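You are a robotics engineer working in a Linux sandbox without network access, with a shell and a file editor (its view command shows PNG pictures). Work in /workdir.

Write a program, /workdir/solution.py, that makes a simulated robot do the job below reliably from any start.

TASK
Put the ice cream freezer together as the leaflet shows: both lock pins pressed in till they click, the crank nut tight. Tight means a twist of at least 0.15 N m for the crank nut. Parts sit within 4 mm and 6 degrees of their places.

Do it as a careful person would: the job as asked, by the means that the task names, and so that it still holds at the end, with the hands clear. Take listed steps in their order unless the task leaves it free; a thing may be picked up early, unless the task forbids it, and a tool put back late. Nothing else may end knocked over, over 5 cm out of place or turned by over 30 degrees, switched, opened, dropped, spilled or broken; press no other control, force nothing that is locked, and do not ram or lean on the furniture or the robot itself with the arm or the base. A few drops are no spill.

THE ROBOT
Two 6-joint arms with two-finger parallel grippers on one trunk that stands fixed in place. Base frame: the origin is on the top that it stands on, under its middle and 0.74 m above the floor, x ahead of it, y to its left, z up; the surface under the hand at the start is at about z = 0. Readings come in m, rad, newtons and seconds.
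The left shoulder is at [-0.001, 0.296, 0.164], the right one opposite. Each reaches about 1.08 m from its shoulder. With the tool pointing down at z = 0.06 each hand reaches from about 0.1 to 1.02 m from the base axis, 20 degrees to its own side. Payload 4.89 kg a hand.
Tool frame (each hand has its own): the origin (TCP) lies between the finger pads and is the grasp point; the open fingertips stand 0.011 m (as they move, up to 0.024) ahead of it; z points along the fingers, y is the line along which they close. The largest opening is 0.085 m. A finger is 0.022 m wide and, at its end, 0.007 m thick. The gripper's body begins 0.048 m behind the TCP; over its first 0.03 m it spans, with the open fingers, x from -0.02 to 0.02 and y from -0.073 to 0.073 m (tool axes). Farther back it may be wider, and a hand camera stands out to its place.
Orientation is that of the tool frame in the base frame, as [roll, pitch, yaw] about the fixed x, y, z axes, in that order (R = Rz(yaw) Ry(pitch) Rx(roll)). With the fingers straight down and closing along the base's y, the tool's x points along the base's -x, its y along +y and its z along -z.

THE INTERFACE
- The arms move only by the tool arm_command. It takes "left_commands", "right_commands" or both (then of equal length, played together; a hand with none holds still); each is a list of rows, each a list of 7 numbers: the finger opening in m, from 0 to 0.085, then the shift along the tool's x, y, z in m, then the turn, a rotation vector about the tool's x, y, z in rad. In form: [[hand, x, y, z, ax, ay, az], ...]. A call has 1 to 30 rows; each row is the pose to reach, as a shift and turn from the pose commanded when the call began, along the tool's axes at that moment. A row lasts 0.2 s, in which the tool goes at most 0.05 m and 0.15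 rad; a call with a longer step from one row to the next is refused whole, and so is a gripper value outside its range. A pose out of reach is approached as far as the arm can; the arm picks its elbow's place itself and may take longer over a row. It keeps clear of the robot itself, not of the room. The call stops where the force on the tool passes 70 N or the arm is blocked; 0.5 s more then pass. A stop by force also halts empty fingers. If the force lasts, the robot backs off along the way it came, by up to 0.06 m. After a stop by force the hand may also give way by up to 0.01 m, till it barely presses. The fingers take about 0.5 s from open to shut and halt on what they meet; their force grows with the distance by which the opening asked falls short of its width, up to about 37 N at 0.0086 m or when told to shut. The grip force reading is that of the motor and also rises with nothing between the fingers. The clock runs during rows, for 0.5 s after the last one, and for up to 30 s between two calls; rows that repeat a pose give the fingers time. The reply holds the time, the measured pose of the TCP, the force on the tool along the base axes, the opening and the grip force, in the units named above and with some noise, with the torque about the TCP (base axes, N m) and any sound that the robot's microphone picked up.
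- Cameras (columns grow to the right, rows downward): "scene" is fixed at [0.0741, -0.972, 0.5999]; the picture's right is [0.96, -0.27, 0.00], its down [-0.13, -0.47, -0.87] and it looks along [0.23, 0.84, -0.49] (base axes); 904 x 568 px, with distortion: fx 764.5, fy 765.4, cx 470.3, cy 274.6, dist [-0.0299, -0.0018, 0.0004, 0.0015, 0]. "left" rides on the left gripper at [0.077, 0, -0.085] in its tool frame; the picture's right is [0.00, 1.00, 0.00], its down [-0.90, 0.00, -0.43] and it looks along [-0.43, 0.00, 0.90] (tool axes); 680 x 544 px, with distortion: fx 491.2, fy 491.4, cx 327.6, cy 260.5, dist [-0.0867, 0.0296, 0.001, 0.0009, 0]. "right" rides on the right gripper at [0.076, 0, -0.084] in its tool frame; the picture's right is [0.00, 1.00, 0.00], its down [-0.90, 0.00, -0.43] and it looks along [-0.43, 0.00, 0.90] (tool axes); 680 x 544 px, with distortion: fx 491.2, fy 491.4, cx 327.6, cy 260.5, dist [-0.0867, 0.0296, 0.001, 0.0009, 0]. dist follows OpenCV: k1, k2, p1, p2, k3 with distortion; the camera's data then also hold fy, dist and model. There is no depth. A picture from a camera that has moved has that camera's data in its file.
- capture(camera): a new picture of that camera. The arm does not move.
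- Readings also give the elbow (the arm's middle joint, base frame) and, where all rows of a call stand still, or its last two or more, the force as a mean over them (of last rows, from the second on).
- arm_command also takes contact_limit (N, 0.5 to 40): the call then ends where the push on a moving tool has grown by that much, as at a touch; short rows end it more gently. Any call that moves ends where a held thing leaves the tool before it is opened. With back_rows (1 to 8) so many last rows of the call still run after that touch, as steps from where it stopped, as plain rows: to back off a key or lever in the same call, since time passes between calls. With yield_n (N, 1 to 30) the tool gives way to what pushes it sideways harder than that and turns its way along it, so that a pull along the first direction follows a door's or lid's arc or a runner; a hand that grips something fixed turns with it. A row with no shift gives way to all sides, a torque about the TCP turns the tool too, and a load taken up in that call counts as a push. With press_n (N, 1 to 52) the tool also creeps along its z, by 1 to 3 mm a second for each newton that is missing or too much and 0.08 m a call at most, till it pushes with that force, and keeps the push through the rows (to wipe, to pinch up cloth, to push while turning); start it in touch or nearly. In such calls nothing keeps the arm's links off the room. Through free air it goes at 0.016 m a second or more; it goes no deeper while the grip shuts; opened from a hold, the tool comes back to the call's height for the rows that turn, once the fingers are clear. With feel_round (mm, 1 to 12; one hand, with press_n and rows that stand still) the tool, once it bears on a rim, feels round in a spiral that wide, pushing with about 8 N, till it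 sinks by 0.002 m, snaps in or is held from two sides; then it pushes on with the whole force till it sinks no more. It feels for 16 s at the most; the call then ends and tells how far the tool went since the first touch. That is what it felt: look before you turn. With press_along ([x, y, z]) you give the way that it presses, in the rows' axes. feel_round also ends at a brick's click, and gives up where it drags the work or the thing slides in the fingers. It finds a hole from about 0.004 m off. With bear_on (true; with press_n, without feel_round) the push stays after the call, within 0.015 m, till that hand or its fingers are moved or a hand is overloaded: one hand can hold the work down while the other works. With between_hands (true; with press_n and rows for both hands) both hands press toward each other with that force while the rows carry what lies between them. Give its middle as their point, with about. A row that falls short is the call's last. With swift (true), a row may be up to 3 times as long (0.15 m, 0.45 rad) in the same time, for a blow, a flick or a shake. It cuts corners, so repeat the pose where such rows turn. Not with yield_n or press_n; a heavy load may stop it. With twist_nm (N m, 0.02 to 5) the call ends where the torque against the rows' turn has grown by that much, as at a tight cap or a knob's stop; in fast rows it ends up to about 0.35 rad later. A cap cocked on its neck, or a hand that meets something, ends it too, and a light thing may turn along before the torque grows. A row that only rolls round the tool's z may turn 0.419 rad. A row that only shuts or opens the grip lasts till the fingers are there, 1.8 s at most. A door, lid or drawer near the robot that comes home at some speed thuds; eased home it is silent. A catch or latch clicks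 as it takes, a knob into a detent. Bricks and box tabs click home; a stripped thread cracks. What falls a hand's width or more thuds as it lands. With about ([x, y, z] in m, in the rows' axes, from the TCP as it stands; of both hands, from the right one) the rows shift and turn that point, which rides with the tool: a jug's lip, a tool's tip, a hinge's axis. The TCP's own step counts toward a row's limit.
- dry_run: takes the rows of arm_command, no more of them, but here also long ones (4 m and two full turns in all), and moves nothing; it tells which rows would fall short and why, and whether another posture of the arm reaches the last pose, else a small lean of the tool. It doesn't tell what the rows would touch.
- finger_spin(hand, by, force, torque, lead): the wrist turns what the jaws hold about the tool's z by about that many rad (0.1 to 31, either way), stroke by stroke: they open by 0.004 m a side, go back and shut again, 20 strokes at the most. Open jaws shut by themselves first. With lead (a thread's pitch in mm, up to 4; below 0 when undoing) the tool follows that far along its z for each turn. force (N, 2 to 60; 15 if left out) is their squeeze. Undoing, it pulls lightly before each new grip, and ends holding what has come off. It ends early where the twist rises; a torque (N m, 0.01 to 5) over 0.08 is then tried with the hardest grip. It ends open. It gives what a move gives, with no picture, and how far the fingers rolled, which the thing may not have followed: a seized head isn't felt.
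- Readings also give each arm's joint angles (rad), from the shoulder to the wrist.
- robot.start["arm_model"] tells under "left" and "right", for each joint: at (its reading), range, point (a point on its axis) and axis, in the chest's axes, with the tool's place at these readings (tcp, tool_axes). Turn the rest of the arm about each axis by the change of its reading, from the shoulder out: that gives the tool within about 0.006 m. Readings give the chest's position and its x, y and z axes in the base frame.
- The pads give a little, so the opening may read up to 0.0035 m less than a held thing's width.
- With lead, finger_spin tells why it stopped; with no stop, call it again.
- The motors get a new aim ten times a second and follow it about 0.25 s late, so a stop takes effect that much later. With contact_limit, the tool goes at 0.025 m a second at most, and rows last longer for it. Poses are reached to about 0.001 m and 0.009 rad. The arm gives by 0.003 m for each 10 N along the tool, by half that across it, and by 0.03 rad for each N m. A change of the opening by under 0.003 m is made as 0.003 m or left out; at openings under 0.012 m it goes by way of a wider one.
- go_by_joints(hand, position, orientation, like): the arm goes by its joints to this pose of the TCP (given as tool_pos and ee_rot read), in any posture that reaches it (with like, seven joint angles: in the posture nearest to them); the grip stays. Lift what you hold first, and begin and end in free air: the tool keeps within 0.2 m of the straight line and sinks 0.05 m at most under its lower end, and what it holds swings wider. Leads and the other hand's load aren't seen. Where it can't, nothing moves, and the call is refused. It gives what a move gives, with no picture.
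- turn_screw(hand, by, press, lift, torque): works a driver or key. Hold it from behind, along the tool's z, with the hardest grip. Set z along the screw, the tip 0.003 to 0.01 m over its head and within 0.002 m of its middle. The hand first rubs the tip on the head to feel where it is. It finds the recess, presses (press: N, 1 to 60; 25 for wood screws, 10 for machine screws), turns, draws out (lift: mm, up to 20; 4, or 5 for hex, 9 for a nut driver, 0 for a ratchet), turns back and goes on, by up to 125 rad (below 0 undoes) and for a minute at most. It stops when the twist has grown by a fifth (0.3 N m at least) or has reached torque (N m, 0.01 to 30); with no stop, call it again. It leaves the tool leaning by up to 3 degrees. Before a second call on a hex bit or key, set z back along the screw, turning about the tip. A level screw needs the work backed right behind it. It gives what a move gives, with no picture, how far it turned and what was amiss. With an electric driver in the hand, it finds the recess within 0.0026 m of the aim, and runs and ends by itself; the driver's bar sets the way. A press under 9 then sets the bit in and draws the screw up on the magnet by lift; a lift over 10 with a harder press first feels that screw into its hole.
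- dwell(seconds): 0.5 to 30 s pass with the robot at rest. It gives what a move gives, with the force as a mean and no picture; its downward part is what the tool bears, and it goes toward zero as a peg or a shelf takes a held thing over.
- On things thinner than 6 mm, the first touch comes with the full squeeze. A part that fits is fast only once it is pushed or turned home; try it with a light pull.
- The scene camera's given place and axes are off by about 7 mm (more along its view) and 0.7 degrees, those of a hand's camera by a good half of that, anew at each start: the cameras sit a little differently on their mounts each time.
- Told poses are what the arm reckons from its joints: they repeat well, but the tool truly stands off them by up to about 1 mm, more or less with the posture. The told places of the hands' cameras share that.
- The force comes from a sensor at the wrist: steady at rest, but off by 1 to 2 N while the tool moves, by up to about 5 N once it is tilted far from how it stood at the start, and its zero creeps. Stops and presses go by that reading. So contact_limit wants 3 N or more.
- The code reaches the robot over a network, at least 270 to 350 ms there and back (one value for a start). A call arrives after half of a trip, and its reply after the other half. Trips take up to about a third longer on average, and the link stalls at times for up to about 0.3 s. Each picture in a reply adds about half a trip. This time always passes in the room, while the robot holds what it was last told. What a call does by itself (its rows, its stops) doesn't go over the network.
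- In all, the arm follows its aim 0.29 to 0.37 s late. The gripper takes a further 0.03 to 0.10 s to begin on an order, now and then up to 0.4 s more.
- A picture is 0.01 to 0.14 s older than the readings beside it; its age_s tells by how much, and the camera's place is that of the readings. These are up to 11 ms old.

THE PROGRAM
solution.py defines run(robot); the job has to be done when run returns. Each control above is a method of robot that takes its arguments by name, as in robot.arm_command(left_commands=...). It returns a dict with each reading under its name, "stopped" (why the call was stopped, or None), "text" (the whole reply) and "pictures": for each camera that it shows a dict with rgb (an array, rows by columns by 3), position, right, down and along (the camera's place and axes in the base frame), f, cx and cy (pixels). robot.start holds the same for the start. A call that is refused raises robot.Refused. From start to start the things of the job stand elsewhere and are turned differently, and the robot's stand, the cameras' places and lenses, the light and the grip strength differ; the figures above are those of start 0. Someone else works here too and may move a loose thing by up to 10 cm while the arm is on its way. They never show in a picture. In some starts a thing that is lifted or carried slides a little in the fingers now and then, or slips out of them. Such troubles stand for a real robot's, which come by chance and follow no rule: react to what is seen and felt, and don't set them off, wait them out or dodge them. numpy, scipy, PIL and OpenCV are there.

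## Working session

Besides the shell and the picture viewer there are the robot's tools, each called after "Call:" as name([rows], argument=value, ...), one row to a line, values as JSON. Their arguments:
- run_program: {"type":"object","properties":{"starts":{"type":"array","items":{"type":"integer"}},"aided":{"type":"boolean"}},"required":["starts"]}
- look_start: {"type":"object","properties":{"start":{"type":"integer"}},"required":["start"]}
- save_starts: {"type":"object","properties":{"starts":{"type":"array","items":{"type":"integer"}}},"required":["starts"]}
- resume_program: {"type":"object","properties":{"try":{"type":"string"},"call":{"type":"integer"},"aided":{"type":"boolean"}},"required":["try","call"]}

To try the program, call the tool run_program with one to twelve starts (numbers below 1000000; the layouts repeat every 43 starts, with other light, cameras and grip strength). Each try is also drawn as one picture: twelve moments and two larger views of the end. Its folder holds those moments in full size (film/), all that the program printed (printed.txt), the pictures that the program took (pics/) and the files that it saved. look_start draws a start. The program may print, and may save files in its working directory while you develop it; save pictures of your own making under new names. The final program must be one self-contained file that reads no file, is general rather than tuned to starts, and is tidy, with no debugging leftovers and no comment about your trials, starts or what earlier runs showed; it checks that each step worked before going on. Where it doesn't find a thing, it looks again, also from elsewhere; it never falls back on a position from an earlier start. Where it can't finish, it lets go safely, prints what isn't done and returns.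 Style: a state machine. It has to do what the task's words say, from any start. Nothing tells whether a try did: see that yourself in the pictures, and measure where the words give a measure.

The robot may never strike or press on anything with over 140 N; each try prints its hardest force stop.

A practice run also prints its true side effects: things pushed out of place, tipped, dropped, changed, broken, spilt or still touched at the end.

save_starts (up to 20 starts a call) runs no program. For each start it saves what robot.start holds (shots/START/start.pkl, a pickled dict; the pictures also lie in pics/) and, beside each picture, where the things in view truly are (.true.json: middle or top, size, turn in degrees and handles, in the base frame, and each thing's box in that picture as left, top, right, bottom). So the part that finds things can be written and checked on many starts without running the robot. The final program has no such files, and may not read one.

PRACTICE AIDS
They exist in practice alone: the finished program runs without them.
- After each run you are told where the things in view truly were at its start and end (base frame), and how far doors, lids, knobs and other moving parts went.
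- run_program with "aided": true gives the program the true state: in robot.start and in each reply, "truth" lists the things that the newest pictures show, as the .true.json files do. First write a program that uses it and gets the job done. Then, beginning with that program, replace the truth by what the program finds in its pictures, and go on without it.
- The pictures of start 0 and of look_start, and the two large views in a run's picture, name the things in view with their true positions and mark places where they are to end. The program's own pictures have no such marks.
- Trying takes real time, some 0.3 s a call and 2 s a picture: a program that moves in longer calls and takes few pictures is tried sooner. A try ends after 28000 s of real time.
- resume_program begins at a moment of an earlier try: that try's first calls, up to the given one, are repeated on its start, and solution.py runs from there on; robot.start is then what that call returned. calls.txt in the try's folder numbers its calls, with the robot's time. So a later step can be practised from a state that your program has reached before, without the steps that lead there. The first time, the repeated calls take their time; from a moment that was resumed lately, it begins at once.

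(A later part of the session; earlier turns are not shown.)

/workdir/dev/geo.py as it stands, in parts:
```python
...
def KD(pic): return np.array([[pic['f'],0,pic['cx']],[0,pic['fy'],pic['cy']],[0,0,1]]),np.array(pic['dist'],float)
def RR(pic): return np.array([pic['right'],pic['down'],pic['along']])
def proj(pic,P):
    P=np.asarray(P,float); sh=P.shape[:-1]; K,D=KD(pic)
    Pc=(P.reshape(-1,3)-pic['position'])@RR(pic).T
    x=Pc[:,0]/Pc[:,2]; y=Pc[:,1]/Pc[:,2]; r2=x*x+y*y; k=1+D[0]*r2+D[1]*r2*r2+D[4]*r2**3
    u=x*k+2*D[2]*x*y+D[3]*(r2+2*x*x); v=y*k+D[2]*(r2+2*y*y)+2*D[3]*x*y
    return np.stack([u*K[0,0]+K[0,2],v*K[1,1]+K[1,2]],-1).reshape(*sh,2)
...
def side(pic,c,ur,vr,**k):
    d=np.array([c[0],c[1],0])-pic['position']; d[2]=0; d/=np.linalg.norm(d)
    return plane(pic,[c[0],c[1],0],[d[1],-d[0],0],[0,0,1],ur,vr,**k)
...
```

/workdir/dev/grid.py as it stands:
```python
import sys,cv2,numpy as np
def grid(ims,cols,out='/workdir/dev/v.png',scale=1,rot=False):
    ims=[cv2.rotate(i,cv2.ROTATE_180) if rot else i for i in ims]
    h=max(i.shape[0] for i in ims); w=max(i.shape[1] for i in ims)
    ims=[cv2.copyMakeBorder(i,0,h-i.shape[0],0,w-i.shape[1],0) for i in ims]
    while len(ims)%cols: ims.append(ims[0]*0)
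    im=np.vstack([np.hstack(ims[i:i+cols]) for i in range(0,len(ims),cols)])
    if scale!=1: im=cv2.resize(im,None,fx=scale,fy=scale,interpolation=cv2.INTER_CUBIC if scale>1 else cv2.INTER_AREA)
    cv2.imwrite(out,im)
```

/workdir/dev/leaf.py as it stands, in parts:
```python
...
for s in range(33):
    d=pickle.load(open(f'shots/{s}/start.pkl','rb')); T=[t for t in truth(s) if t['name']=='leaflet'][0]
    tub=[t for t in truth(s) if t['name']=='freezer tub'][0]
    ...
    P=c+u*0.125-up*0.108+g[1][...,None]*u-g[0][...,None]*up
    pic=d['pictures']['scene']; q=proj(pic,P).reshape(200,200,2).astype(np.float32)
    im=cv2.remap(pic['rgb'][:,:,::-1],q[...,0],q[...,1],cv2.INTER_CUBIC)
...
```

Call:
run_program(starts=[5,16,31], aided=true)

```text
start 5: the program ran to its end; ended at 112 s after 62 calls; force stops 0; side effects: none; picture: runs/007_start5/film.png
truly, at the start (base frame, m): freezer tub middle [0.304, 0.121, 0.094], turned 22.0 degrees; cream can middle [0.459, 0.337, 0.064], turned 81.0 degrees; dasher middle [0.462, 0.489, 0.104], turned -92.0 degrees; can lid middle [0.292, 0.369, 0.015], turned 71.0 degrees; freezer bridge middle [0.491, -0.233, 0.009], turned -103.0 degrees; bearing bush middle [0.222, -0.221, 0.012], turned -23.0 degrees; freezer crank middle [0.173, -0.038, 0.026], turned 1.0 degrees; lock pin middle [0.153, -0.288, 0.011], turned -25.0 degrees; lock pin middle [0.513, -0.045, 0.011], turned -2.0 degrees; crank nut middle [0.286, -0.256, 0.012], turned -28.0 degrees; pin holder middle [0.375, -0.13, 0.015], turned -90.0 degrees; leaflet middle [0.678, 0.102, 0.133], turned -92.0 degrees
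truly, at the end (base frame, m): freezer tub middle [0.304, 0.121, 0.094], turned 22.0 degrees; cream can middle [0.459, 0.337, 0.064], turned 81.0 degrees; dasher middle [0.462, 0.489, 0.104], turned -92.0 degrees; can lid middle [0.292, 0.369, 0.015], turned 71.0 degrees; freezer bridge middle [0.491, -0.233, 0.009], turned -103.0 degrees; bearing bush middle [0.222, -0.221, 0.012], turned -23.0 degrees; freezer crank middle [0.173, -0.038, 0.026], turned 1.0 degrees; lock pin middle [0.153, -0.288, 0.011], turned -25.0 degrees; lock pin middle [0.513, -0.045, 0.011], turned -2.0 degrees; crank nut middle [0.286, -0.256, 0.012], turned -28.0 degrees

start 16: the program ran to its end; ended at 114 s after 62 calls; force stops 0; side effects: none; picture: runs/007_start16/film.png
truly, at the start (base frame, m): freezer tub middle [0.373, -0.006, 0.094], turned -90.0 degrees; cream can middle [0.487, 0.297, 0.064], turned -15.0 degrees; dasher middle [0.542, 0.441, 0.104], turned -91.0 degrees; can lid middle [0.219, 0.222, 0.015], turned -149.0 degrees; freezer bridge middle [0.493, -0.272, 0.009], turned 100.0 degrees; bearing bush middle [0.28, -0.431, 0.012], turned 148.0 degrees; freezer crank middle [0.175, 0.059, 0.026], turned 14.0 degrees; lock pin middle [0.239, -0.248, 0.011], turned -134.0 degrees; lock pin middle [0.512, 0.105, 0.011], turned -62.0 degrees; crank nut middle [0.213, -0.446, 0.012], turned -21.0 degrees; leaflet middle [0.683, 0.076, 0.133], turned -87.0 degrees; pin holder middle [0.375, -0.23, 0.015], turned -90.0 degrees
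truly, at the end (base frame, m): freezer tub middle [0.373, -0.006, 0.094], turned -90.0 degrees; cream can middle [0.487, 0.297, 0.064], turned -15.0 degrees; dasher middle [0.542, 0.441, 0.104], turned -91.0 degrees; can lid middle [0.219, 0.222, 0.015], turned -149.0 degrees; freezer bridge middle [0.493, -0.272, 0.009], turned 100.0 degrees; bearing bush middle [0.28, -0.431, 0.012], turned 148.0 degrees; freezer crank middle [0.175, 0.059, 0.026], turned 14.0 degrees; lock pin middle [0.239, -0.248, 0.011], turned -134.0 degrees; lock pin middle [0.512, 0.105, 0.011], turned -62.0 degrees; crank nut middle [0.213, -0.446, 0.012], turned -21.0 degrees

start 31: the program ran to its end; ended at 107 s after 62 calls; force stops 0; side effects: none; picture: runs/007_start31/film.png
truly, at the start (base frame, m): freezer tub middle [0.315, 0.025, 0.094], turned -86.0 degrees; cream can middle [0.425, 0.269, 0.064], turned -165.0 degrees; dasher middle [0.43, 0.43, 0.104], turned 137.0 degrees; can lid middle [0.214, 0.266, 0.015], turned -148.0 degrees; freezer bridge middle [0.499, -0.257, 0.009], turned -101.0 degrees; bearing bush middle [0.554, -0.302, 0.012], turned 94.0 degrees; freezer crank middle [0.213, -0.166, 0.026], turned 4.0 degrees; lock pin middle [0.221, -0.419, 0.011], turned -168.0 degrees; lock pin middle [0.379, -0.426, 0.011], turned 30.0 degrees; crank nut middle [0.286, -0.255, 0.012], turned 18.0 degrees; leaflet middle [0.648, 0.107, 0.133], turned -102.0 degrees; pin holder middle [0.375, -0.23, 0.015], turned -90.0 degrees
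truly, at the end (base frame, m): freezer tub middle [0.315, 0.025, 0.094], turned -86.0 degrees; cream can middle [0.425, 0.269, 0.064], turned -165.0 degrees; dasher middle [0.43, 0.43, 0.104], turned 137.0 degrees; can lid middle [0.214, 0.266, 0.015], turned -148.0 degrees; freezer bridge middle [0.499, -0.257, 0.009], turned -101.0 degrees; bearing bush middle [0.554, -0.302, 0.012], turned 94.0 degrees; freezer crank middle [0.213, -0.166, 0.026], turned 4.0 degrees; lock pin middle [0.221, -0.419, 0.011], turned -168.0 degrees; lock pin middle [0.379, -0.426, 0.011], turned 30.0 degrees; crank nut middle [0.286, -0.255, 0.012], turned 18.0 degrees
```

```bash
cd /workdir; cat > dev/ba.py <<'E'
import sys; sys.path.insert(0,'/workdir/dev')
from geo import *
from scipy.spatial.transform import Rotation as Rot
from scipy.optimize import least_squares
def corr(pic,x):
    p=dict(pic); R=RR(pic); p['position']=pic['position']+x[:3]@R
    R2=Rot.from_rotvec(x[3:6]).as_matrix().T@R
    p['right'],p['down'],p['along']=R2; return p
def tri(o1,d1,o2,d2):
    n=np.cross(d1,d2); nn=(n*n).sum(1); b=o2-o1
    t1=(np.cross(b,d2)*n).sum(1)/nn; t2=(np.cross(b,d1)*n).sum(1)/nn
    return (b*n).sum(1)/np.sqrt(nn),t1,t2,np.sqrt(nn)
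def handeye(pics):
    sift=cv2.SIFT_create(3000,contrastThreshold=0.015); F=[]
    for p in pics:
        g=cv2.cvtColor(p['rgb'],cv2.COLOR_RGB2GRAY); m=np.full(g.shape,255,np.uint8); m[310:,:215]=0; m[310:,450:]=0
        k,d=sift.detectAndCompute(g,m); uv=np.array([a.pt for a in k])-0.25
        K,D=KD(p); n=cv2.undistortPoints(uv.reshape(-1,1,2),K,D).reshape(-1,2); n=np.c_[n,np.ones(len(n))]; n/=np.linalg.norm(n,axis=1)[:,None]
        F.append((n,d))
    M=[]; bf=cv2.BFMatcher()
    for i in range(len(pics)):
        for j in range(i):
            mm=[(a.queryIdx,a.trainIdx) for a,b in bf.knnMatch(F[i][1],F[j][1],k=2) if a.distance<0.75*b.distance]
            if len(mm)<5: continue
            mm=np.array(mm); a,b=F[i][0][mm[:,0]],F[j][0][mm[:,1]]
            e,t1,t2,s=tri(pics[i]['position'],a@RR(pics[i]),pics[j]['position'],b@RR(pics[j]))
            z=pics[i]['position'][2]+t1*(a@RR(pics[i]))[:,2]
            ok=(abs(e)<0.015)&(t1>0.15)&(t1<0.7)&(t2>0.15)&(s>0.08)&(z>-0.03)
            if ok.sum()>3: M.append((i,j,a[ok],b[ok]))
    def res(x):
        P=[corr(p,x) for p in pics]; out=[]
        for i,j,a,b in M:
            e,t1,t2,s=tri(P[i]['position'],a@RR(P[i]),P[j]['position'],b@RR(P[j])); out.append(e/np.hypot(t1,t2)*491)
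        return np.concatenate(out)
    x=np.zeros(6)
    for fs in (3,1,0.4): r=least_squares(res,x,loss='cauchy',f_scale=fs,x_scale=1e-3); x=r.x
    e=res(x); return x,len(e),np.median(abs(e))
if __name__=='__main__':
    out={}
    for s in (5,16,31):
        SH,st=pickle.load(open(f'runs/007_start{s}/photos.pkl','rb'))
        for h in('left','right'):
            pics=[a[2] for a in SH if a[0]=='ba' and a[1]==h]
            x,n,e=handeye(pics); print(s,h,x*1000,n,e); out[s,h]=x
            for sub in (pics[::2],pics[1::2]): print('    ',handeye(sub)[0]*1000)
    pickle.dump(out,open('dev/handeye.pkl','wb'))
E
python3 dev/ba.py
```

```text
5 left [  2.7588   0.09   -11.4319  -1.1243  -4.5328  -1.4663] 1360 0.30921713417080987
     [  2.676    0.0505 -11.0725  -0.82    -4.3412  -1.4734]
     [ 3.161   0.5117 -7.686  -0.0759 -5.6204  0.6882]
5 right [ 0.9753 -3.0173  2.0747  0.1275  3.4171 -0.9437] 1665 0.3422967006392997
     [ 1.1603 -2.8468  3.5339  0.2984  3.4145 -1.4279]
     [ 1.1588 -3.0136  1.4498  0.0791  2.9148 -1.2385]
16 left [ 0.3793 -1.408   7.4832  5.207  -2.1787  1.0499] 2488 0.21492641266877544
     [ 0.871  -1.1004  7.2097  6.2593 -3.405   2.9576]
     [ 0.4118 -2.0872  6.0783  3.6178 -2.4513  3.831 ]
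16 right [ 1.7085  1.1026  0.8625  1.5336  5.5915 -5.4747] 2435 0.2798883889680151
     [ 1.927   1.028  -0.7313  1.218   5.2874 -5.765 ]
     [ 1.5234  1.4335  4.3239  2.3078  6.2135 -7.755 ]
31 left [ 1.4555 -0.3233 11.4025  1.7779  0.783  -5.0289] 1984 0.21125438220136225
     [ 1.6459 -0.5158 11.2489  1.529   0.3807 -4.8263]
     [ 1.6928 -0.3181 12.6651  1.5344 -0.0966 -1.6023]
31 right [ 1.7642  3.5122 -0.8863 -1.9306  5.7434 -4.5674] 1683 0.3587863940713608
     [ 2.3609  3.218  -1.7462 -2.8495  4.5721 -3.5045]
     [ 1.4084  3.3437  2.6082 -2.2029  6.9129 -9.1693]
```

```bash
cd /workdir
python3 - <<'E'
import sys; sys.path.insert(0,'dev')
from grid import *; from geo import *
ims=[]
for s in range(1,31):
    d=pickle.load(open(f'shots/{s}/start.pkl','rb')); im=d['pictures']['right' if s not in(5,9,11,6) else 'left']['rgb'][:,:,::-1].copy()
    cv2.putText(im,str(s),(300,530),0,2,(255,0,255),3); ims.append(im)
grid(ims,6,scale=0.48)
E
```

```text
(no output)
```

View /workdir/dev/v.png

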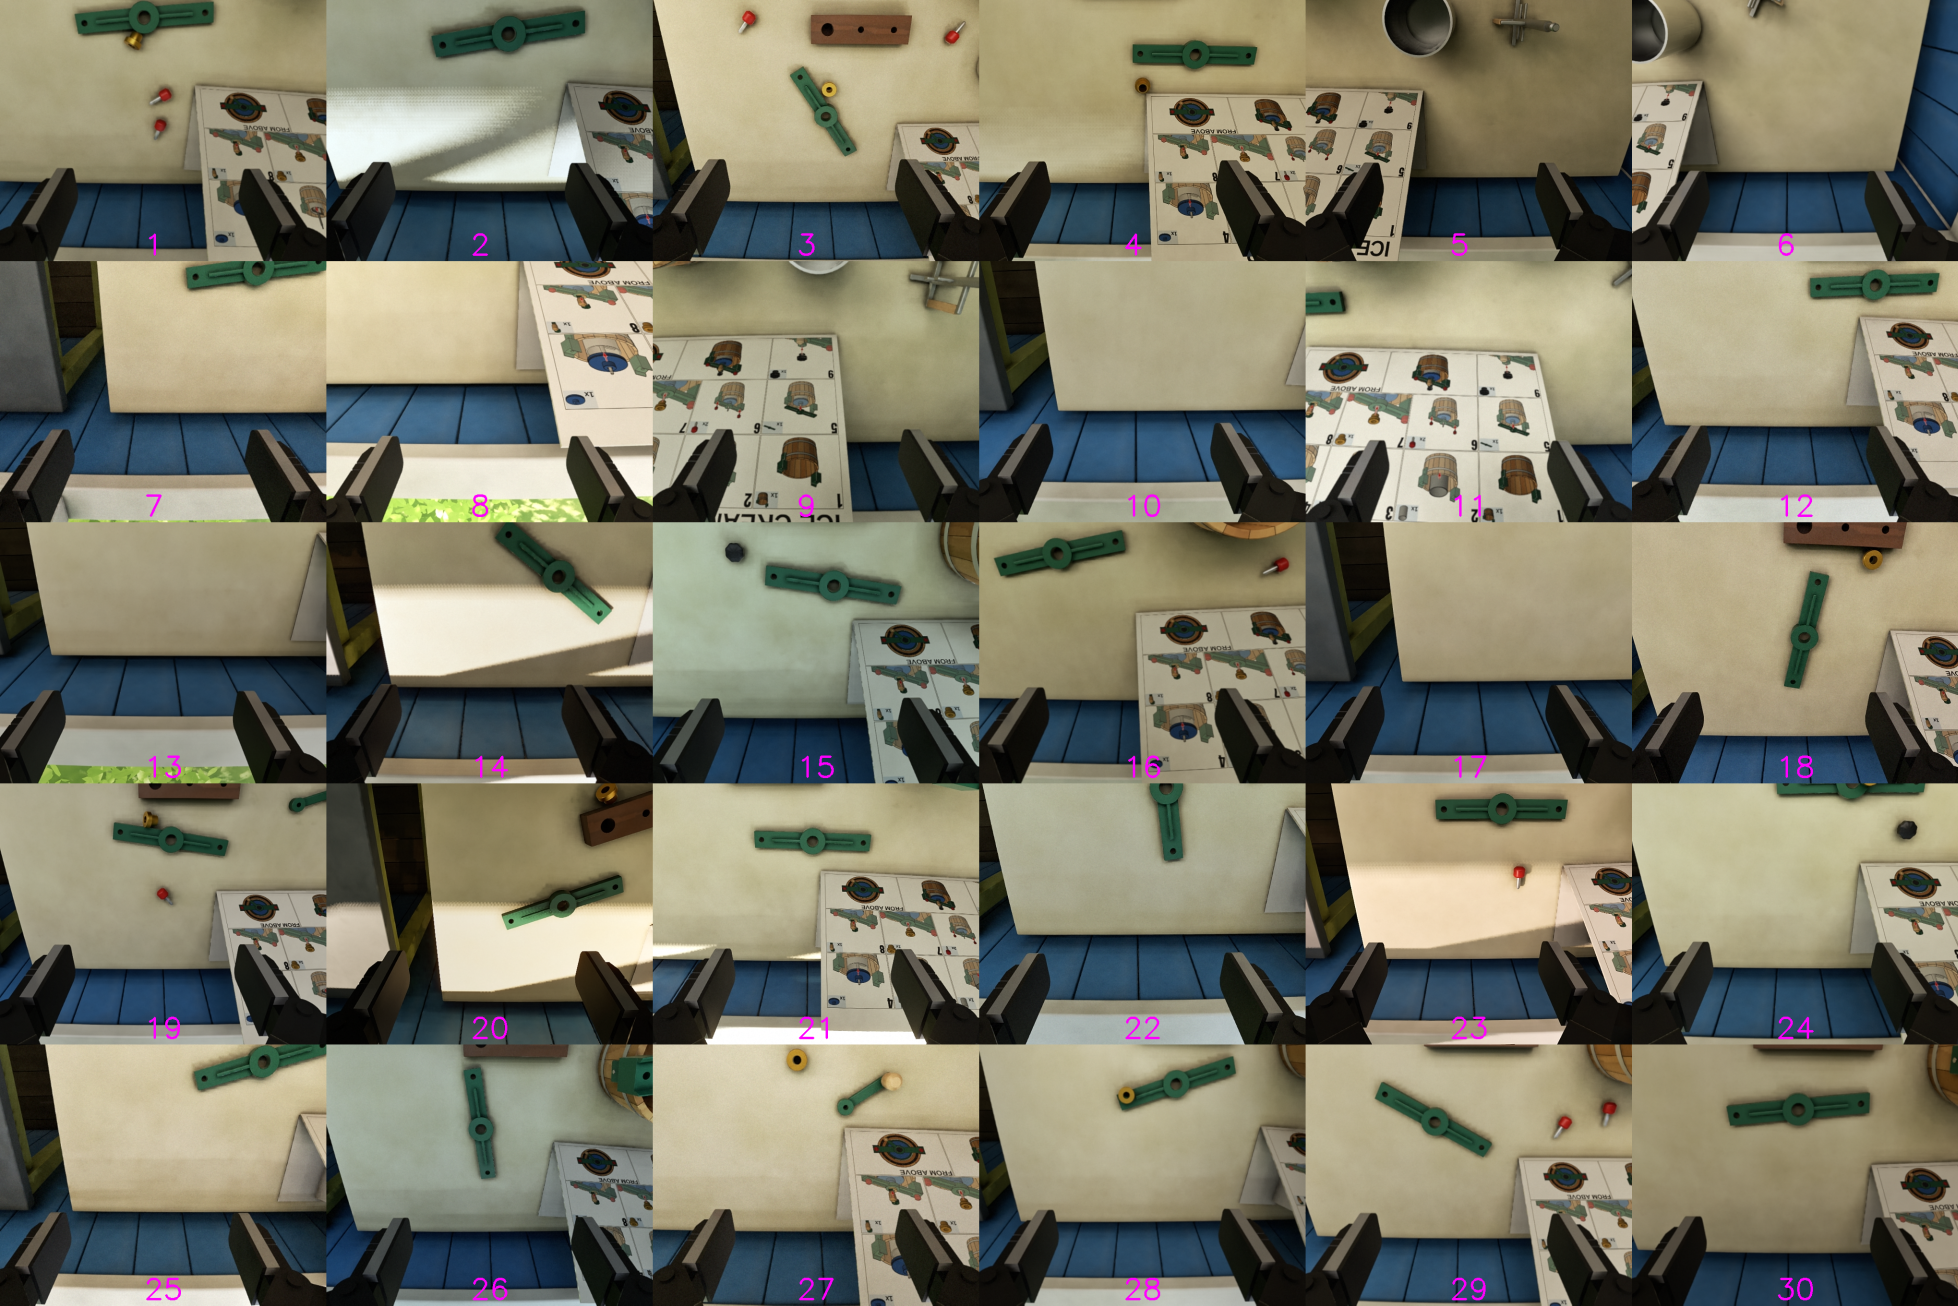

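```bash
cd /workdir; cat > dev/fing.py <<'E'
import sys; sys.path.insert(0,'/workdir/dev')
from geo import *; from ba import corr; from grid import grid
from scipy.spatial.transform import Rotation as Rot
from scipy.optimize import least_squares
def toolpic(pic,r,h):
    R=Rot.from_euler('xyz',r[h+'_ee_rot']).as_matrix(); p=np.array(r[h+'_tool_pos'])
    q=dict(pic); q['position']=np.array([0.0765,0,-0.0845]); q['right'],q['down'],q['along']=NOM
    return q,R,p
a=0.4457; NOM=np.array([[0,1,0],[-np.cos(a),0,-np.sin(a)],[-np.sin(a),0,np.cos(a)]])
def tipz(w): return 0.0112+np.sqrt(0.057**2-(w/2-0.0052)**2)-np.sqrt(0.057**2-(0.0425-0.0052)**2)
def model(w,c):
    dy,th,dz,hw,dzt=c[:5]; z=tipz(w)+dz+(c[5] if 0.05<w<0.07 else c[6] if w<0.05 else 0); P=[];T=[];I=[];ID=[]
    for s in(-1,1):
        y=w/2+dy
        segs=[((hw,y+0.0015,z+dzt),(hw,y+th-0.0015,z+dzt),(0,0,-1),4),((hw,y+th,z-0.003),(hw,y+th,z-0.007),(0,-1,0),4),
              ((0.006,y,z),(-0.006,y,z),(0,0,-1),8),((-hw,y,z-0.006),(-hw,y,z-0.033),(1,0,0),12)]
        for k,(A,B,i,n) in enumerate(segs):
            A=np.array(A)*[1,s,1];B=np.array(B)*[1,s,1]; t=np.linspace(0,1,n)[:,None]
            P.append(A+(B-A)*t); T.append(np.tile((B-A)/np.linalg.norm(B-A),(n,1))); I.append(np.tile(np.array(i)*[1,s,1],(n,1))); ID+=[k]*n
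    return np.vstack(P),np.vstack(T),np.vstack(I),np.array(ID)
def meas(pic,g,P,T,I,reach):
    u=proj(pic,P); t=proj(pic,P+T*1e-4)-u; t/=np.linalg.norm(t,axis=1)[:,None]; n=t[:,::-1]*[1,-1]
    n*=-np.sign(((proj(pic,P+I*1e-4)-u)*n).sum(1))[:,None]
    s=np.arange(-reach-2,reach+2.01,0.25)
    prof=np.mean([cv2.remap(g,*(u[:,None]+t[:,None]*k+n[:,None]*s[None,:,None]).astype(np.float32).transpose(2,0,1),cv2.INTER_LINEAR) for k in(-1,0,1)],0)
    from scipy.ndimage import gaussian_filter1d
    d=gaussian_filter1d(prof,3,axis=1,order=1)*4; k=d[:,8:-8].argmax(1)+8; i=np.arange(len(k))
    a,b,c=d[i,k-1],d[i,k],d[i,k+1]; off=s[k]+0.25*np.clip(0.5*(a-c)/(a-2*b+c-1e-9),-1,1)
    return u+n*off[:,None],n,b
if __name__=='__main__':
    HE=pickle.load(open('dev/handeye.pkl','rb')); D=[]
    for s in (5,16,31):
        SH,st=pickle.load(open(f'runs/007_start{s}/photos.pkl','rb'))
        for h in('left','right'):
            S=[a for a in SH if a[1]==h]; obs=[]
            pos=[];rot=[]
            for a in S:
                q,R,p=toolpic(a[2],a[3],h); pos.append(R.T@(a[2]['position']-p)); rot.append(RR(a[2])@R)
            q['position']=np.mean(pos,0); q['right'],q['down'],q['along']=Rot.from_matrix(rot).mean().as_matrix()
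            if s==5: print(q['position'],np.std(pos,0),RR(q))
            G=[a[2]['rgb'].astype(np.float32).mean(2) for a in S]
            obs=[(0.0851,G[0]),(0.0851,G[3]),(0.0851,G[5]),(0.0851,G[7]),(0.0851,G[9])]+[(a[3][h+'_width'],g) for a,g in zip(S,G) if a[0]=='fing'][1:]
            D.append((s,h,q,obs))
    c=np.array([0,0.0075,0,0.011,0,0,0]); X=np.array([HE[d[0],d[1]] for d in D])
    for it,reach in enumerate((25,12,6,3,2,2)):
        M=[[meas(corr(d[2],x),g,*model(w,c)[:3],reach) for w,g in d[3]] for d,x in zip(D,X)]
        def res(v,split=False):
            cc=v[:7]; out=[]
            for k,(d,m) in enumerate(zip(D,M)):
                p=corr(d[2],v[7+6*k:13+6*k])
                for (w,g),(u,n,b) in zip(d[3],m): out.append(((proj(p,model(w,cc)[0])-u)*n).sum(1)*(b>6))
            if split: return out
            pri=(cc-[0,0.0075,0,0.011,0,0,0])/np.array([1e-5,1e-3,1e-5,3e-4,1e-5,1e-3,1e-3])*(1 if it>1 else 10)
            return np.concatenate(out+[pri])
        r=least_squares(res,np.r_[c,X.ravel()],loss='soft_l1' if it<3 else 'cauchy',f_scale=max(0.3,reach/8),x_scale=1e-3); c=r.x[:7]; X=r.x[7:].reshape(-1,6)
    print(c*1000,np.median(abs(r.fun)))
    for d,x in zip(D,X): print(d[:2],x*1000,(x-HE[d[0],d[1]])*1000)
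    o=np.array(res(r.x,True)).reshape(6,7,2,-1); print(np.median(o[:,:5],axis=(0,1,2)).round(2)); print(np.median(o[:,6],axis=(0,1)).round(2))
    pickle.dump({d[:2]:x for d,x in zip(D,X)},open('dev/fingeye.pkl','wb'))
    ims=[]
    for w,g in D[0][3][4:]:
        im=cv2.cvtColor(cv2.resize(g.astype(np.uint8),None,fx=2,fy=2),cv2.COLOR_GRAY2BGR)
        for u in proj(corr(D[0][2],X[0]),model(w,c)[0]): cv2.circle(im,tuple((u*2+.5).round().astype(int)),1,(0,0,255),-1)
        ims.append(im[560:,150:1200])
    grid(ims,2)
E
python3 dev/fing.py
```

```text
[ 0.0771  0.0002 -0.0844] [0.0004 0.0005 0.0002] [[ 0.0004  1.     -0.0003]
 [-0.9026  0.0002 -0.4304]
 [-0.4304  0.0004  0.9026]]
[ 0.0768  0.0005 -0.0848] [0.0005 0.0005 0.0002] [[ 0.0003  1.     -0.0005]
 [-0.9027  0.     -0.4302]
 [-0.4302  0.0006  0.9027]]
[-0.      1.5189 -0.     10.8997 -3.3408 -0.3052 -0.586 ] 0.09700037445647403
(5, 'left') [ 2.5716  0.6425 -8.2252 -1.1229 -4.8196  1.8163] [-0.1872  0.5525  3.2067  0.0013 -0.2869  3.2826]
(5, 'right') [ 0.6815 -3.469   2.7916 -1.2931  2.2782  0.3293] [-0.2938 -0.4517  0.7169 -1.4206 -1.1389  1.273 ]
(16, 'left') [ 0.111  -2.0135  6.3067  5.4908 -1.2638 -1.2804] [-0.2682 -0.6055 -1.1765  0.2838  0.9149 -2.3302]
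(16, 'right') [ 2.029   0.9028  3.3699  2.7896  5.5426 -4.2609] [ 0.3205 -0.1998  2.5074  1.2561 -0.0489  1.2138]
(31, 'left') [ 1.6406 -0.1707 13.3397  1.715   1.4564 -0.7432] [ 0.1852  0.1526  1.9371 -0.0629  0.6735  4.2857]
(31, 'right') [ 1.8943  3.7672  2.0629 -2.5228  5.8486 -5.2113] [ 0.13    0.255   2.9491 -0.5922  0.1052 -0.6439]
[ 0.33  0.01 -0.1  -0.08  1.63  0.01 -0.07 -0.1   0.04 -0.01 -0.01 -0.02 -0.    0.    0.01  0.05  0.    0.04  0.04  0.03 -0.   -0.01 -0.   -0.02
 -0.02 -0.    0.    0.  ]
[ 0.03  0.01 -0.03 -0.05  0.57  0.05 -0.03 -0.08  0.02 -0.02  0.02  0.02 -0.09  0.05  0.01 -0.01  0.02  0.06  0.02  0.15  0.16  0.    0.    0.
  0.    0.    0.    0.  ]
```

View /workdir/dev/v.png

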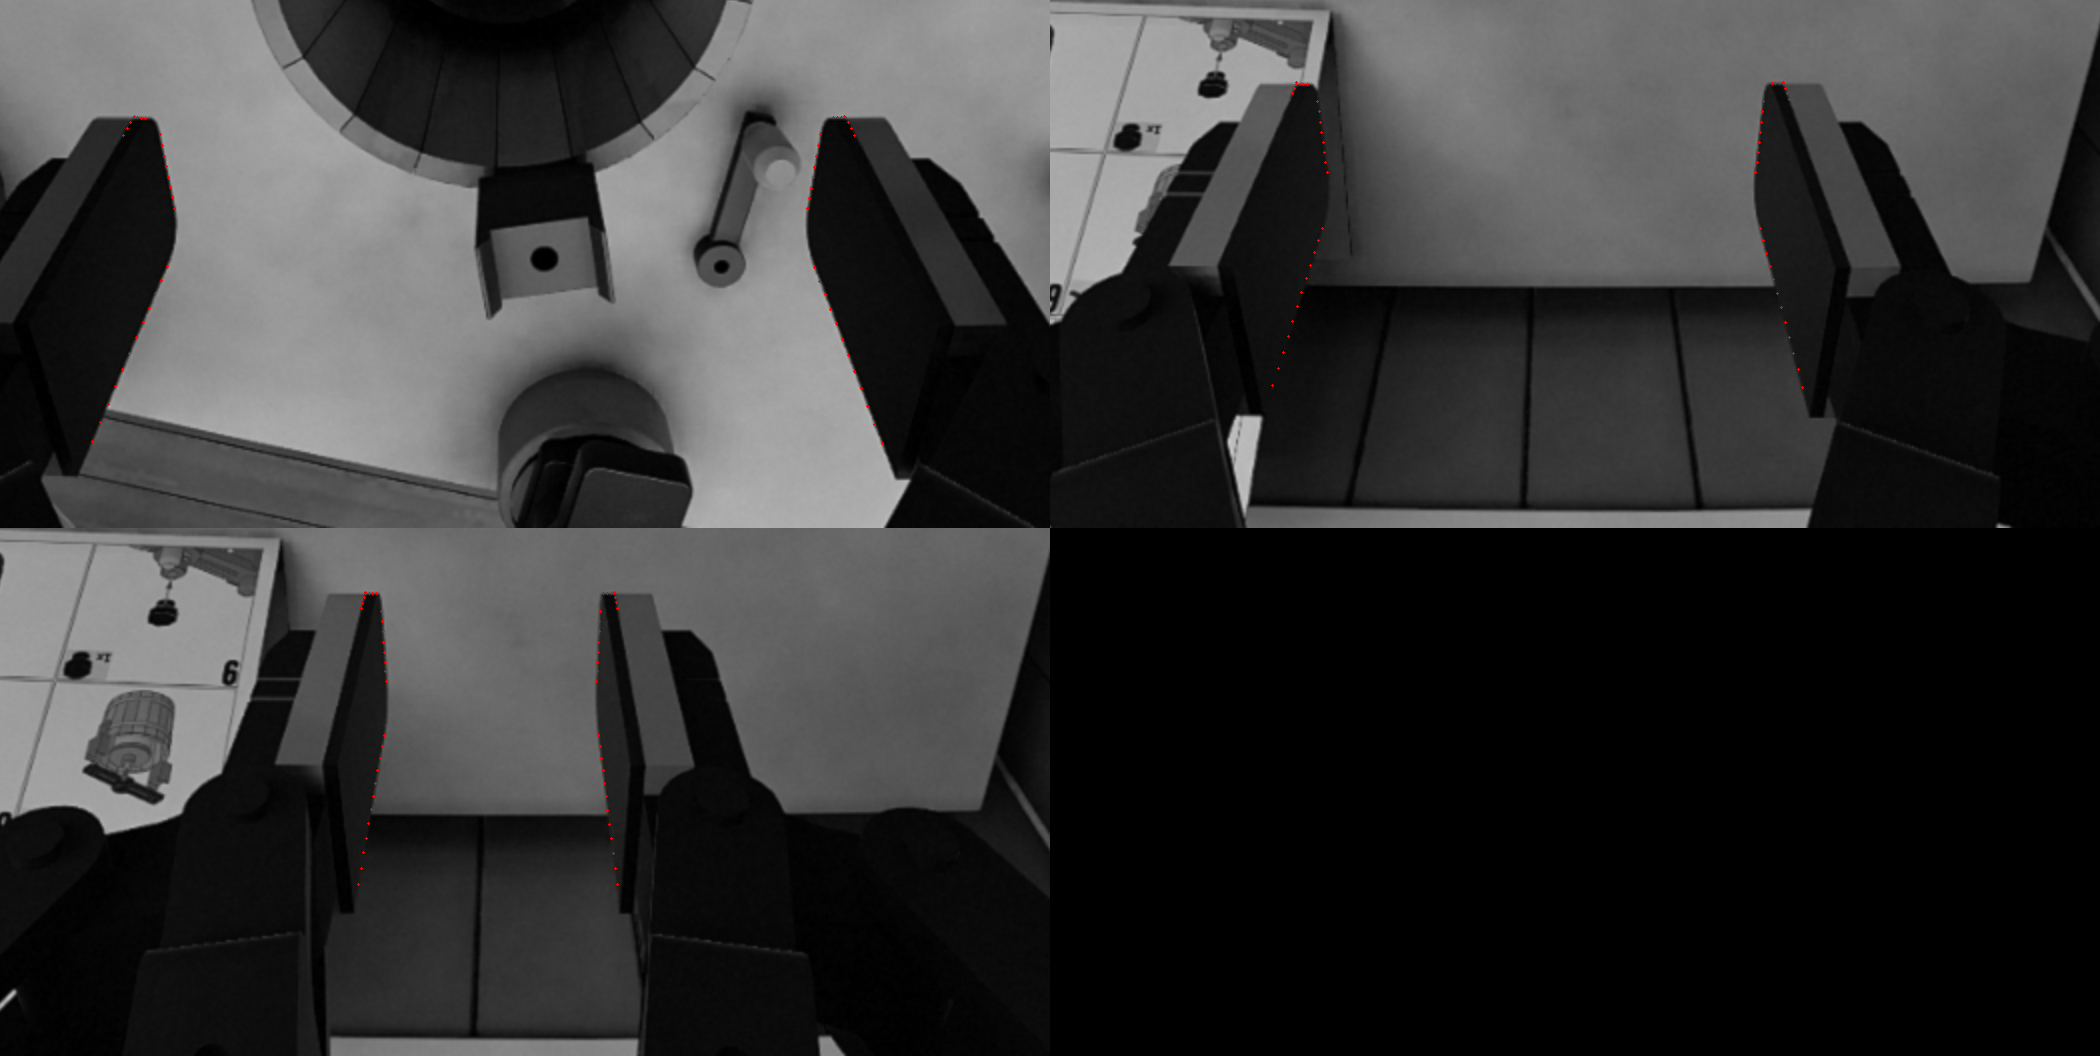

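```bash
cd /workdir; python3 - <<'E'
import sys; sys.path.insert(0,'dev')
from fing import *
from kin import Kin
for s,h in((5,'left'),(16,'right')):
    SH,st=pickle.load(open(f'runs/007_start{s}/photos.pkl','rb'))
    for a in [a for a in SH if a[1]==h][:13]:
        q,R,p=toolpic(a[2],a[3],h); Rc=RR(a[2])
        Rt=Rc.T@NOM
        print((R.T@(a[2]['position']-p)*1000).round(1),(Rt.T@(a[2]['position']-p)*1000).round(1),((a[2]['position']-p-Rt@[0.0768,0,-0.0845])*1000).round(1),(Rot.from_matrix(R.T@Rt).as_rotvec()*1000).round(1),np.round(a[3][h+'_ee_rot'],1))
E
```

```text
[ 76.8   0.6 -84.1] [ 76.8   0.6 -84.1] [-0.2  0.6 -0.3] [-0.4  0.5  0.5] [-3.1 -0.4  3.1]
[ 77.1   0.7 -84.6] [ 77.2   0.8 -84.6] [-0.4  0.9  0.1] [-1.   0.9 -0.6] [-3.1 -0.   3.1]
[ 77.2   0.4 -84.3] [ 77.1   0.5 -84.4] [-0.3  0.5 -0.2] [-0.6 -0.7 -0.5] [-3.1  0.2  3.1]
[ 76.6   0.6 -84.9] [ 76.7   0.6 -84.8] [-0.4  0.5  0.2] [0.3 0.8 0.6] [-3.1 -0.4 -1.9]
[ 76.1   0.5 -84.3] [ 76.2   0.4 -84.3] [-0.1  0.8 -0.2] [ 1.1  0.6 -0.3] [ 3.1 -0.  -1.9]
[ 77.5   0.2 -84.1] [ 77.5   0.4 -84.1] [-0.1  0.9 -0.1] [-0.1 -0.2 -2. ] [-3.1 -0.4  2.1]
[ 77.3   0.1 -84.4] [ 77.4   0.3 -84.4] [-0.1  0.7 -0.1] [-1.   0.6 -1.4] [-3.1 -0.   2.1]
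[ 77.4  -0.6 -84.5] [ 77.6  -0.6 -84.4] [-0.2  0.9 -0.1] [-0.3  1.9 -0.1] [3.1 0.  1.1]
[ 77.2  -0.5 -83.9] [ 77.2  -0.4 -83.9] [-0.1  0.7 -0.4] [-0.9 -0.2 -0.2] [ 3.1 -0.4  1.1]
[ 76.6  -0.6 -84.2] [ 76.8  -0.7 -84.1] [-0.1  0.7 -0.4] [ 1.4  1.6 -0.8] [ 3.1 -0.2  0.2]
[ 77.4  -0.2 -84.7] [ 77.5  -0.1 -84.5] [-0.2  0.7 -0.2] [-0.3  1.7 -0.7] [3.1 0.3 1.6]
[ 77.2   0.5 -84.4] [ 77.3   0.5 -84.3] [-0.5  0.5 -0.2] [0.1 1.4 0.2] [-3.1  0.   3.1]
[ 77.2   0.6 -84.4] [ 77.3   0.6 -84.4] [-0.5  0.7 -0.1] [-0.9  0.6 -0. ] [-3.1 -0.   3.1]
[ 76.2  -0.6 -85.1] [ 76.1  -0.5 -85.2] [ 0.9 -0.5  0.3] [ 0.2 -1.5 -1.5] [-3.1 -0.4  3.1]
[ 76.1  -0.7 -84.7] [ 76.1  -0.6 -84.7] [ 0.7 -0.5  0.2] [-1.   0.3 -0.6] [3.1 0.  3.1]
[ 76.1  -0.7 -84.7] [ 76.1  -0.6 -84.7] [ 0.6 -0.6  0.4] [-0.2 -0.6 -1. ] [3.1 0.2 3.1]
[ 76.4   0.1 -84.9] [ 76.4   0.3 -84.8] [ 0.4 -0.4  0.1] [-1.5  0.3 -0.9] [-3.1 -0.4  1.9]
[ 76.1   0.4 -85. ] [ 76.1   0.4 -85. ] [ 0.7 -0.5  0.4] [-0.7  0.6 -0.4] [-3.1 -0.   1.9]
[ 77.   -1.  -84.7] [ 77.   -1.1 -84.7] [ 0.9 -0.7  0.2] [ 0.2 -0.1  0.7] [ 3.1 -0.4 -2.1]
[ 77.2  -1.1 -84.7] [ 77.2  -1.1 -84.7] [ 0.7 -0.9  0.2] [ 1.3 -0.3 -0.7] [-3.1 -0.  -2.1]
[ 77.6  -0.3 -85. ] [ 77.8  -0.3 -84.8] [ 0.6 -0.8  0.3] [ 0.9  1.9 -1. ] [ 3.1  0.  -1.1]
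[ 77.9  -0.2 -84.1] [ 77.9  -0.3 -84.1] [ 0.8 -1.   0.1] [ 2.3  0.  -0.5] [ 3.1 -0.4 -1.1]
[ 77.6   0.7 -84.8] [ 77.8   0.5 -84.7] [ 0.8 -0.8  0.3] [1.1 2.  0.9] [-3.1 -0.2 -0.2]
[ 77.2  -1.  -84.9] [ 77.3  -1.  -84.9] [ 0.9 -0.7  0.2] [ 1.2  0.8 -1.6] [-3.1  0.3 -1.6]
[ 76.3  -0.3 -85. ] [ 76.3  -0.4 -85. ] [ 0.5 -0.4  0.5] [ 0.2 -0.4  0.3] [ 3.1  0.  -3.1]
[ 76.3  -0.3 -85. ] [ 76.3  -0.4 -85. ] [ 0.5 -0.4  0.5] [ 0.2 -0.3  0.3] [ 3.1  0.  -3.1]
```

```bash
cd /workdir
cat > dev/cal.py <<'E'
import sys; sys.path.insert(0,'/workdir/dev')
from fing import *
C=np.array([0,1.5189,0,10.9,-3.34,-0.305,-0.586])*1e-3
def calibrate(pics):
    q=dict(pics[0]); q['position']=np.array([0.0768,0,-0.0845]); q['right'],q['down'],q['along']=NOM
    G=[p['rgb'].astype(np.float32).mean(2) for p in pics]; x=np.zeros(6); P,T,I,ID=model(0.0851,C)
    for reach in (40,25,12,6,3,2,2):
        m=[meas(corr(q,x),g,P,T,I,reach) for g in G]
        r=least_squares(lambda v:np.concatenate([((proj(corr(q,v),P)-u)*n).sum(1)*(b>6)*(ID!=1) for u,n,b in m]+[v/0.02]),x,loss='soft_l1',f_scale=max(.3,reach/8),x_scale=1e-3); x=r.x
    return x
def fix(pic,r,h,x):
    q=dict(pic); Rt=RR(pic).T@NOM; q['position']=np.array(r[h+'_tool_pos'])+Rt@[0.0768,0,-0.0845]; return corr(q,x)
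def start0():
    SH=pickle.load(open('/workdir/runs/005_start0/photos.pkl','rb'))
    xl=calibrate([SH[i][1] for i in (5,6)]); xr=calibrate([SH[i][1] for i in (10,12,14)])
    return [fix(s[1],s[3],*(('left',xl) if i<7 else ('right',xr))) for i,s in enumerate(SH)]
E
python3 - <<'E'
import sys; sys.path.insert(0,'dev')
from cal import *
P=start0()
r=(-.03,.03); k=dict(res=0.00012)
ims=[side(P[2],[.532,.303],r,(.155,.215),**k), side(P[15],[.454,-.303],r,(0,.06),gain=1.3,**k),top(P[13],[.454,-.303],0.035,r,r,gain=1.2,**k),top(P[12],[.229,-.282],0.011,r,r,yaw=128,**k),
top(P[8],[.4,-.075],0.177,(.07,.13),r,yaw=-90,gain=1.5,**k),top(P[9],[.4,-.075],0.177,(.07,.13),r,yaw=-90,gain=1.5,**k),top(P[14],[.483,-.391],0.018,r,r,yaw=-70,gain=1.5,**k),top(P[14],[.483,-.391],0.012,(.065,.125),r,yaw=-70,gain=1.5,**k),
top(P[5],[.198,.25],0.03,r,r,gain=1.5,**k),top(P[10],[.18,-.033],0.014,(-.06,0),r,yaw=-76,gain=1.5,**k),top(P[10],[.18,-.033],0.04,(0.01,0.07),r,yaw=-76,**k),top(P[11],[.241,-.128],0.02,r,r,yaw=-26,gain=2,**k)]
grid(ims,4)
E
```

```text
(no output)
```

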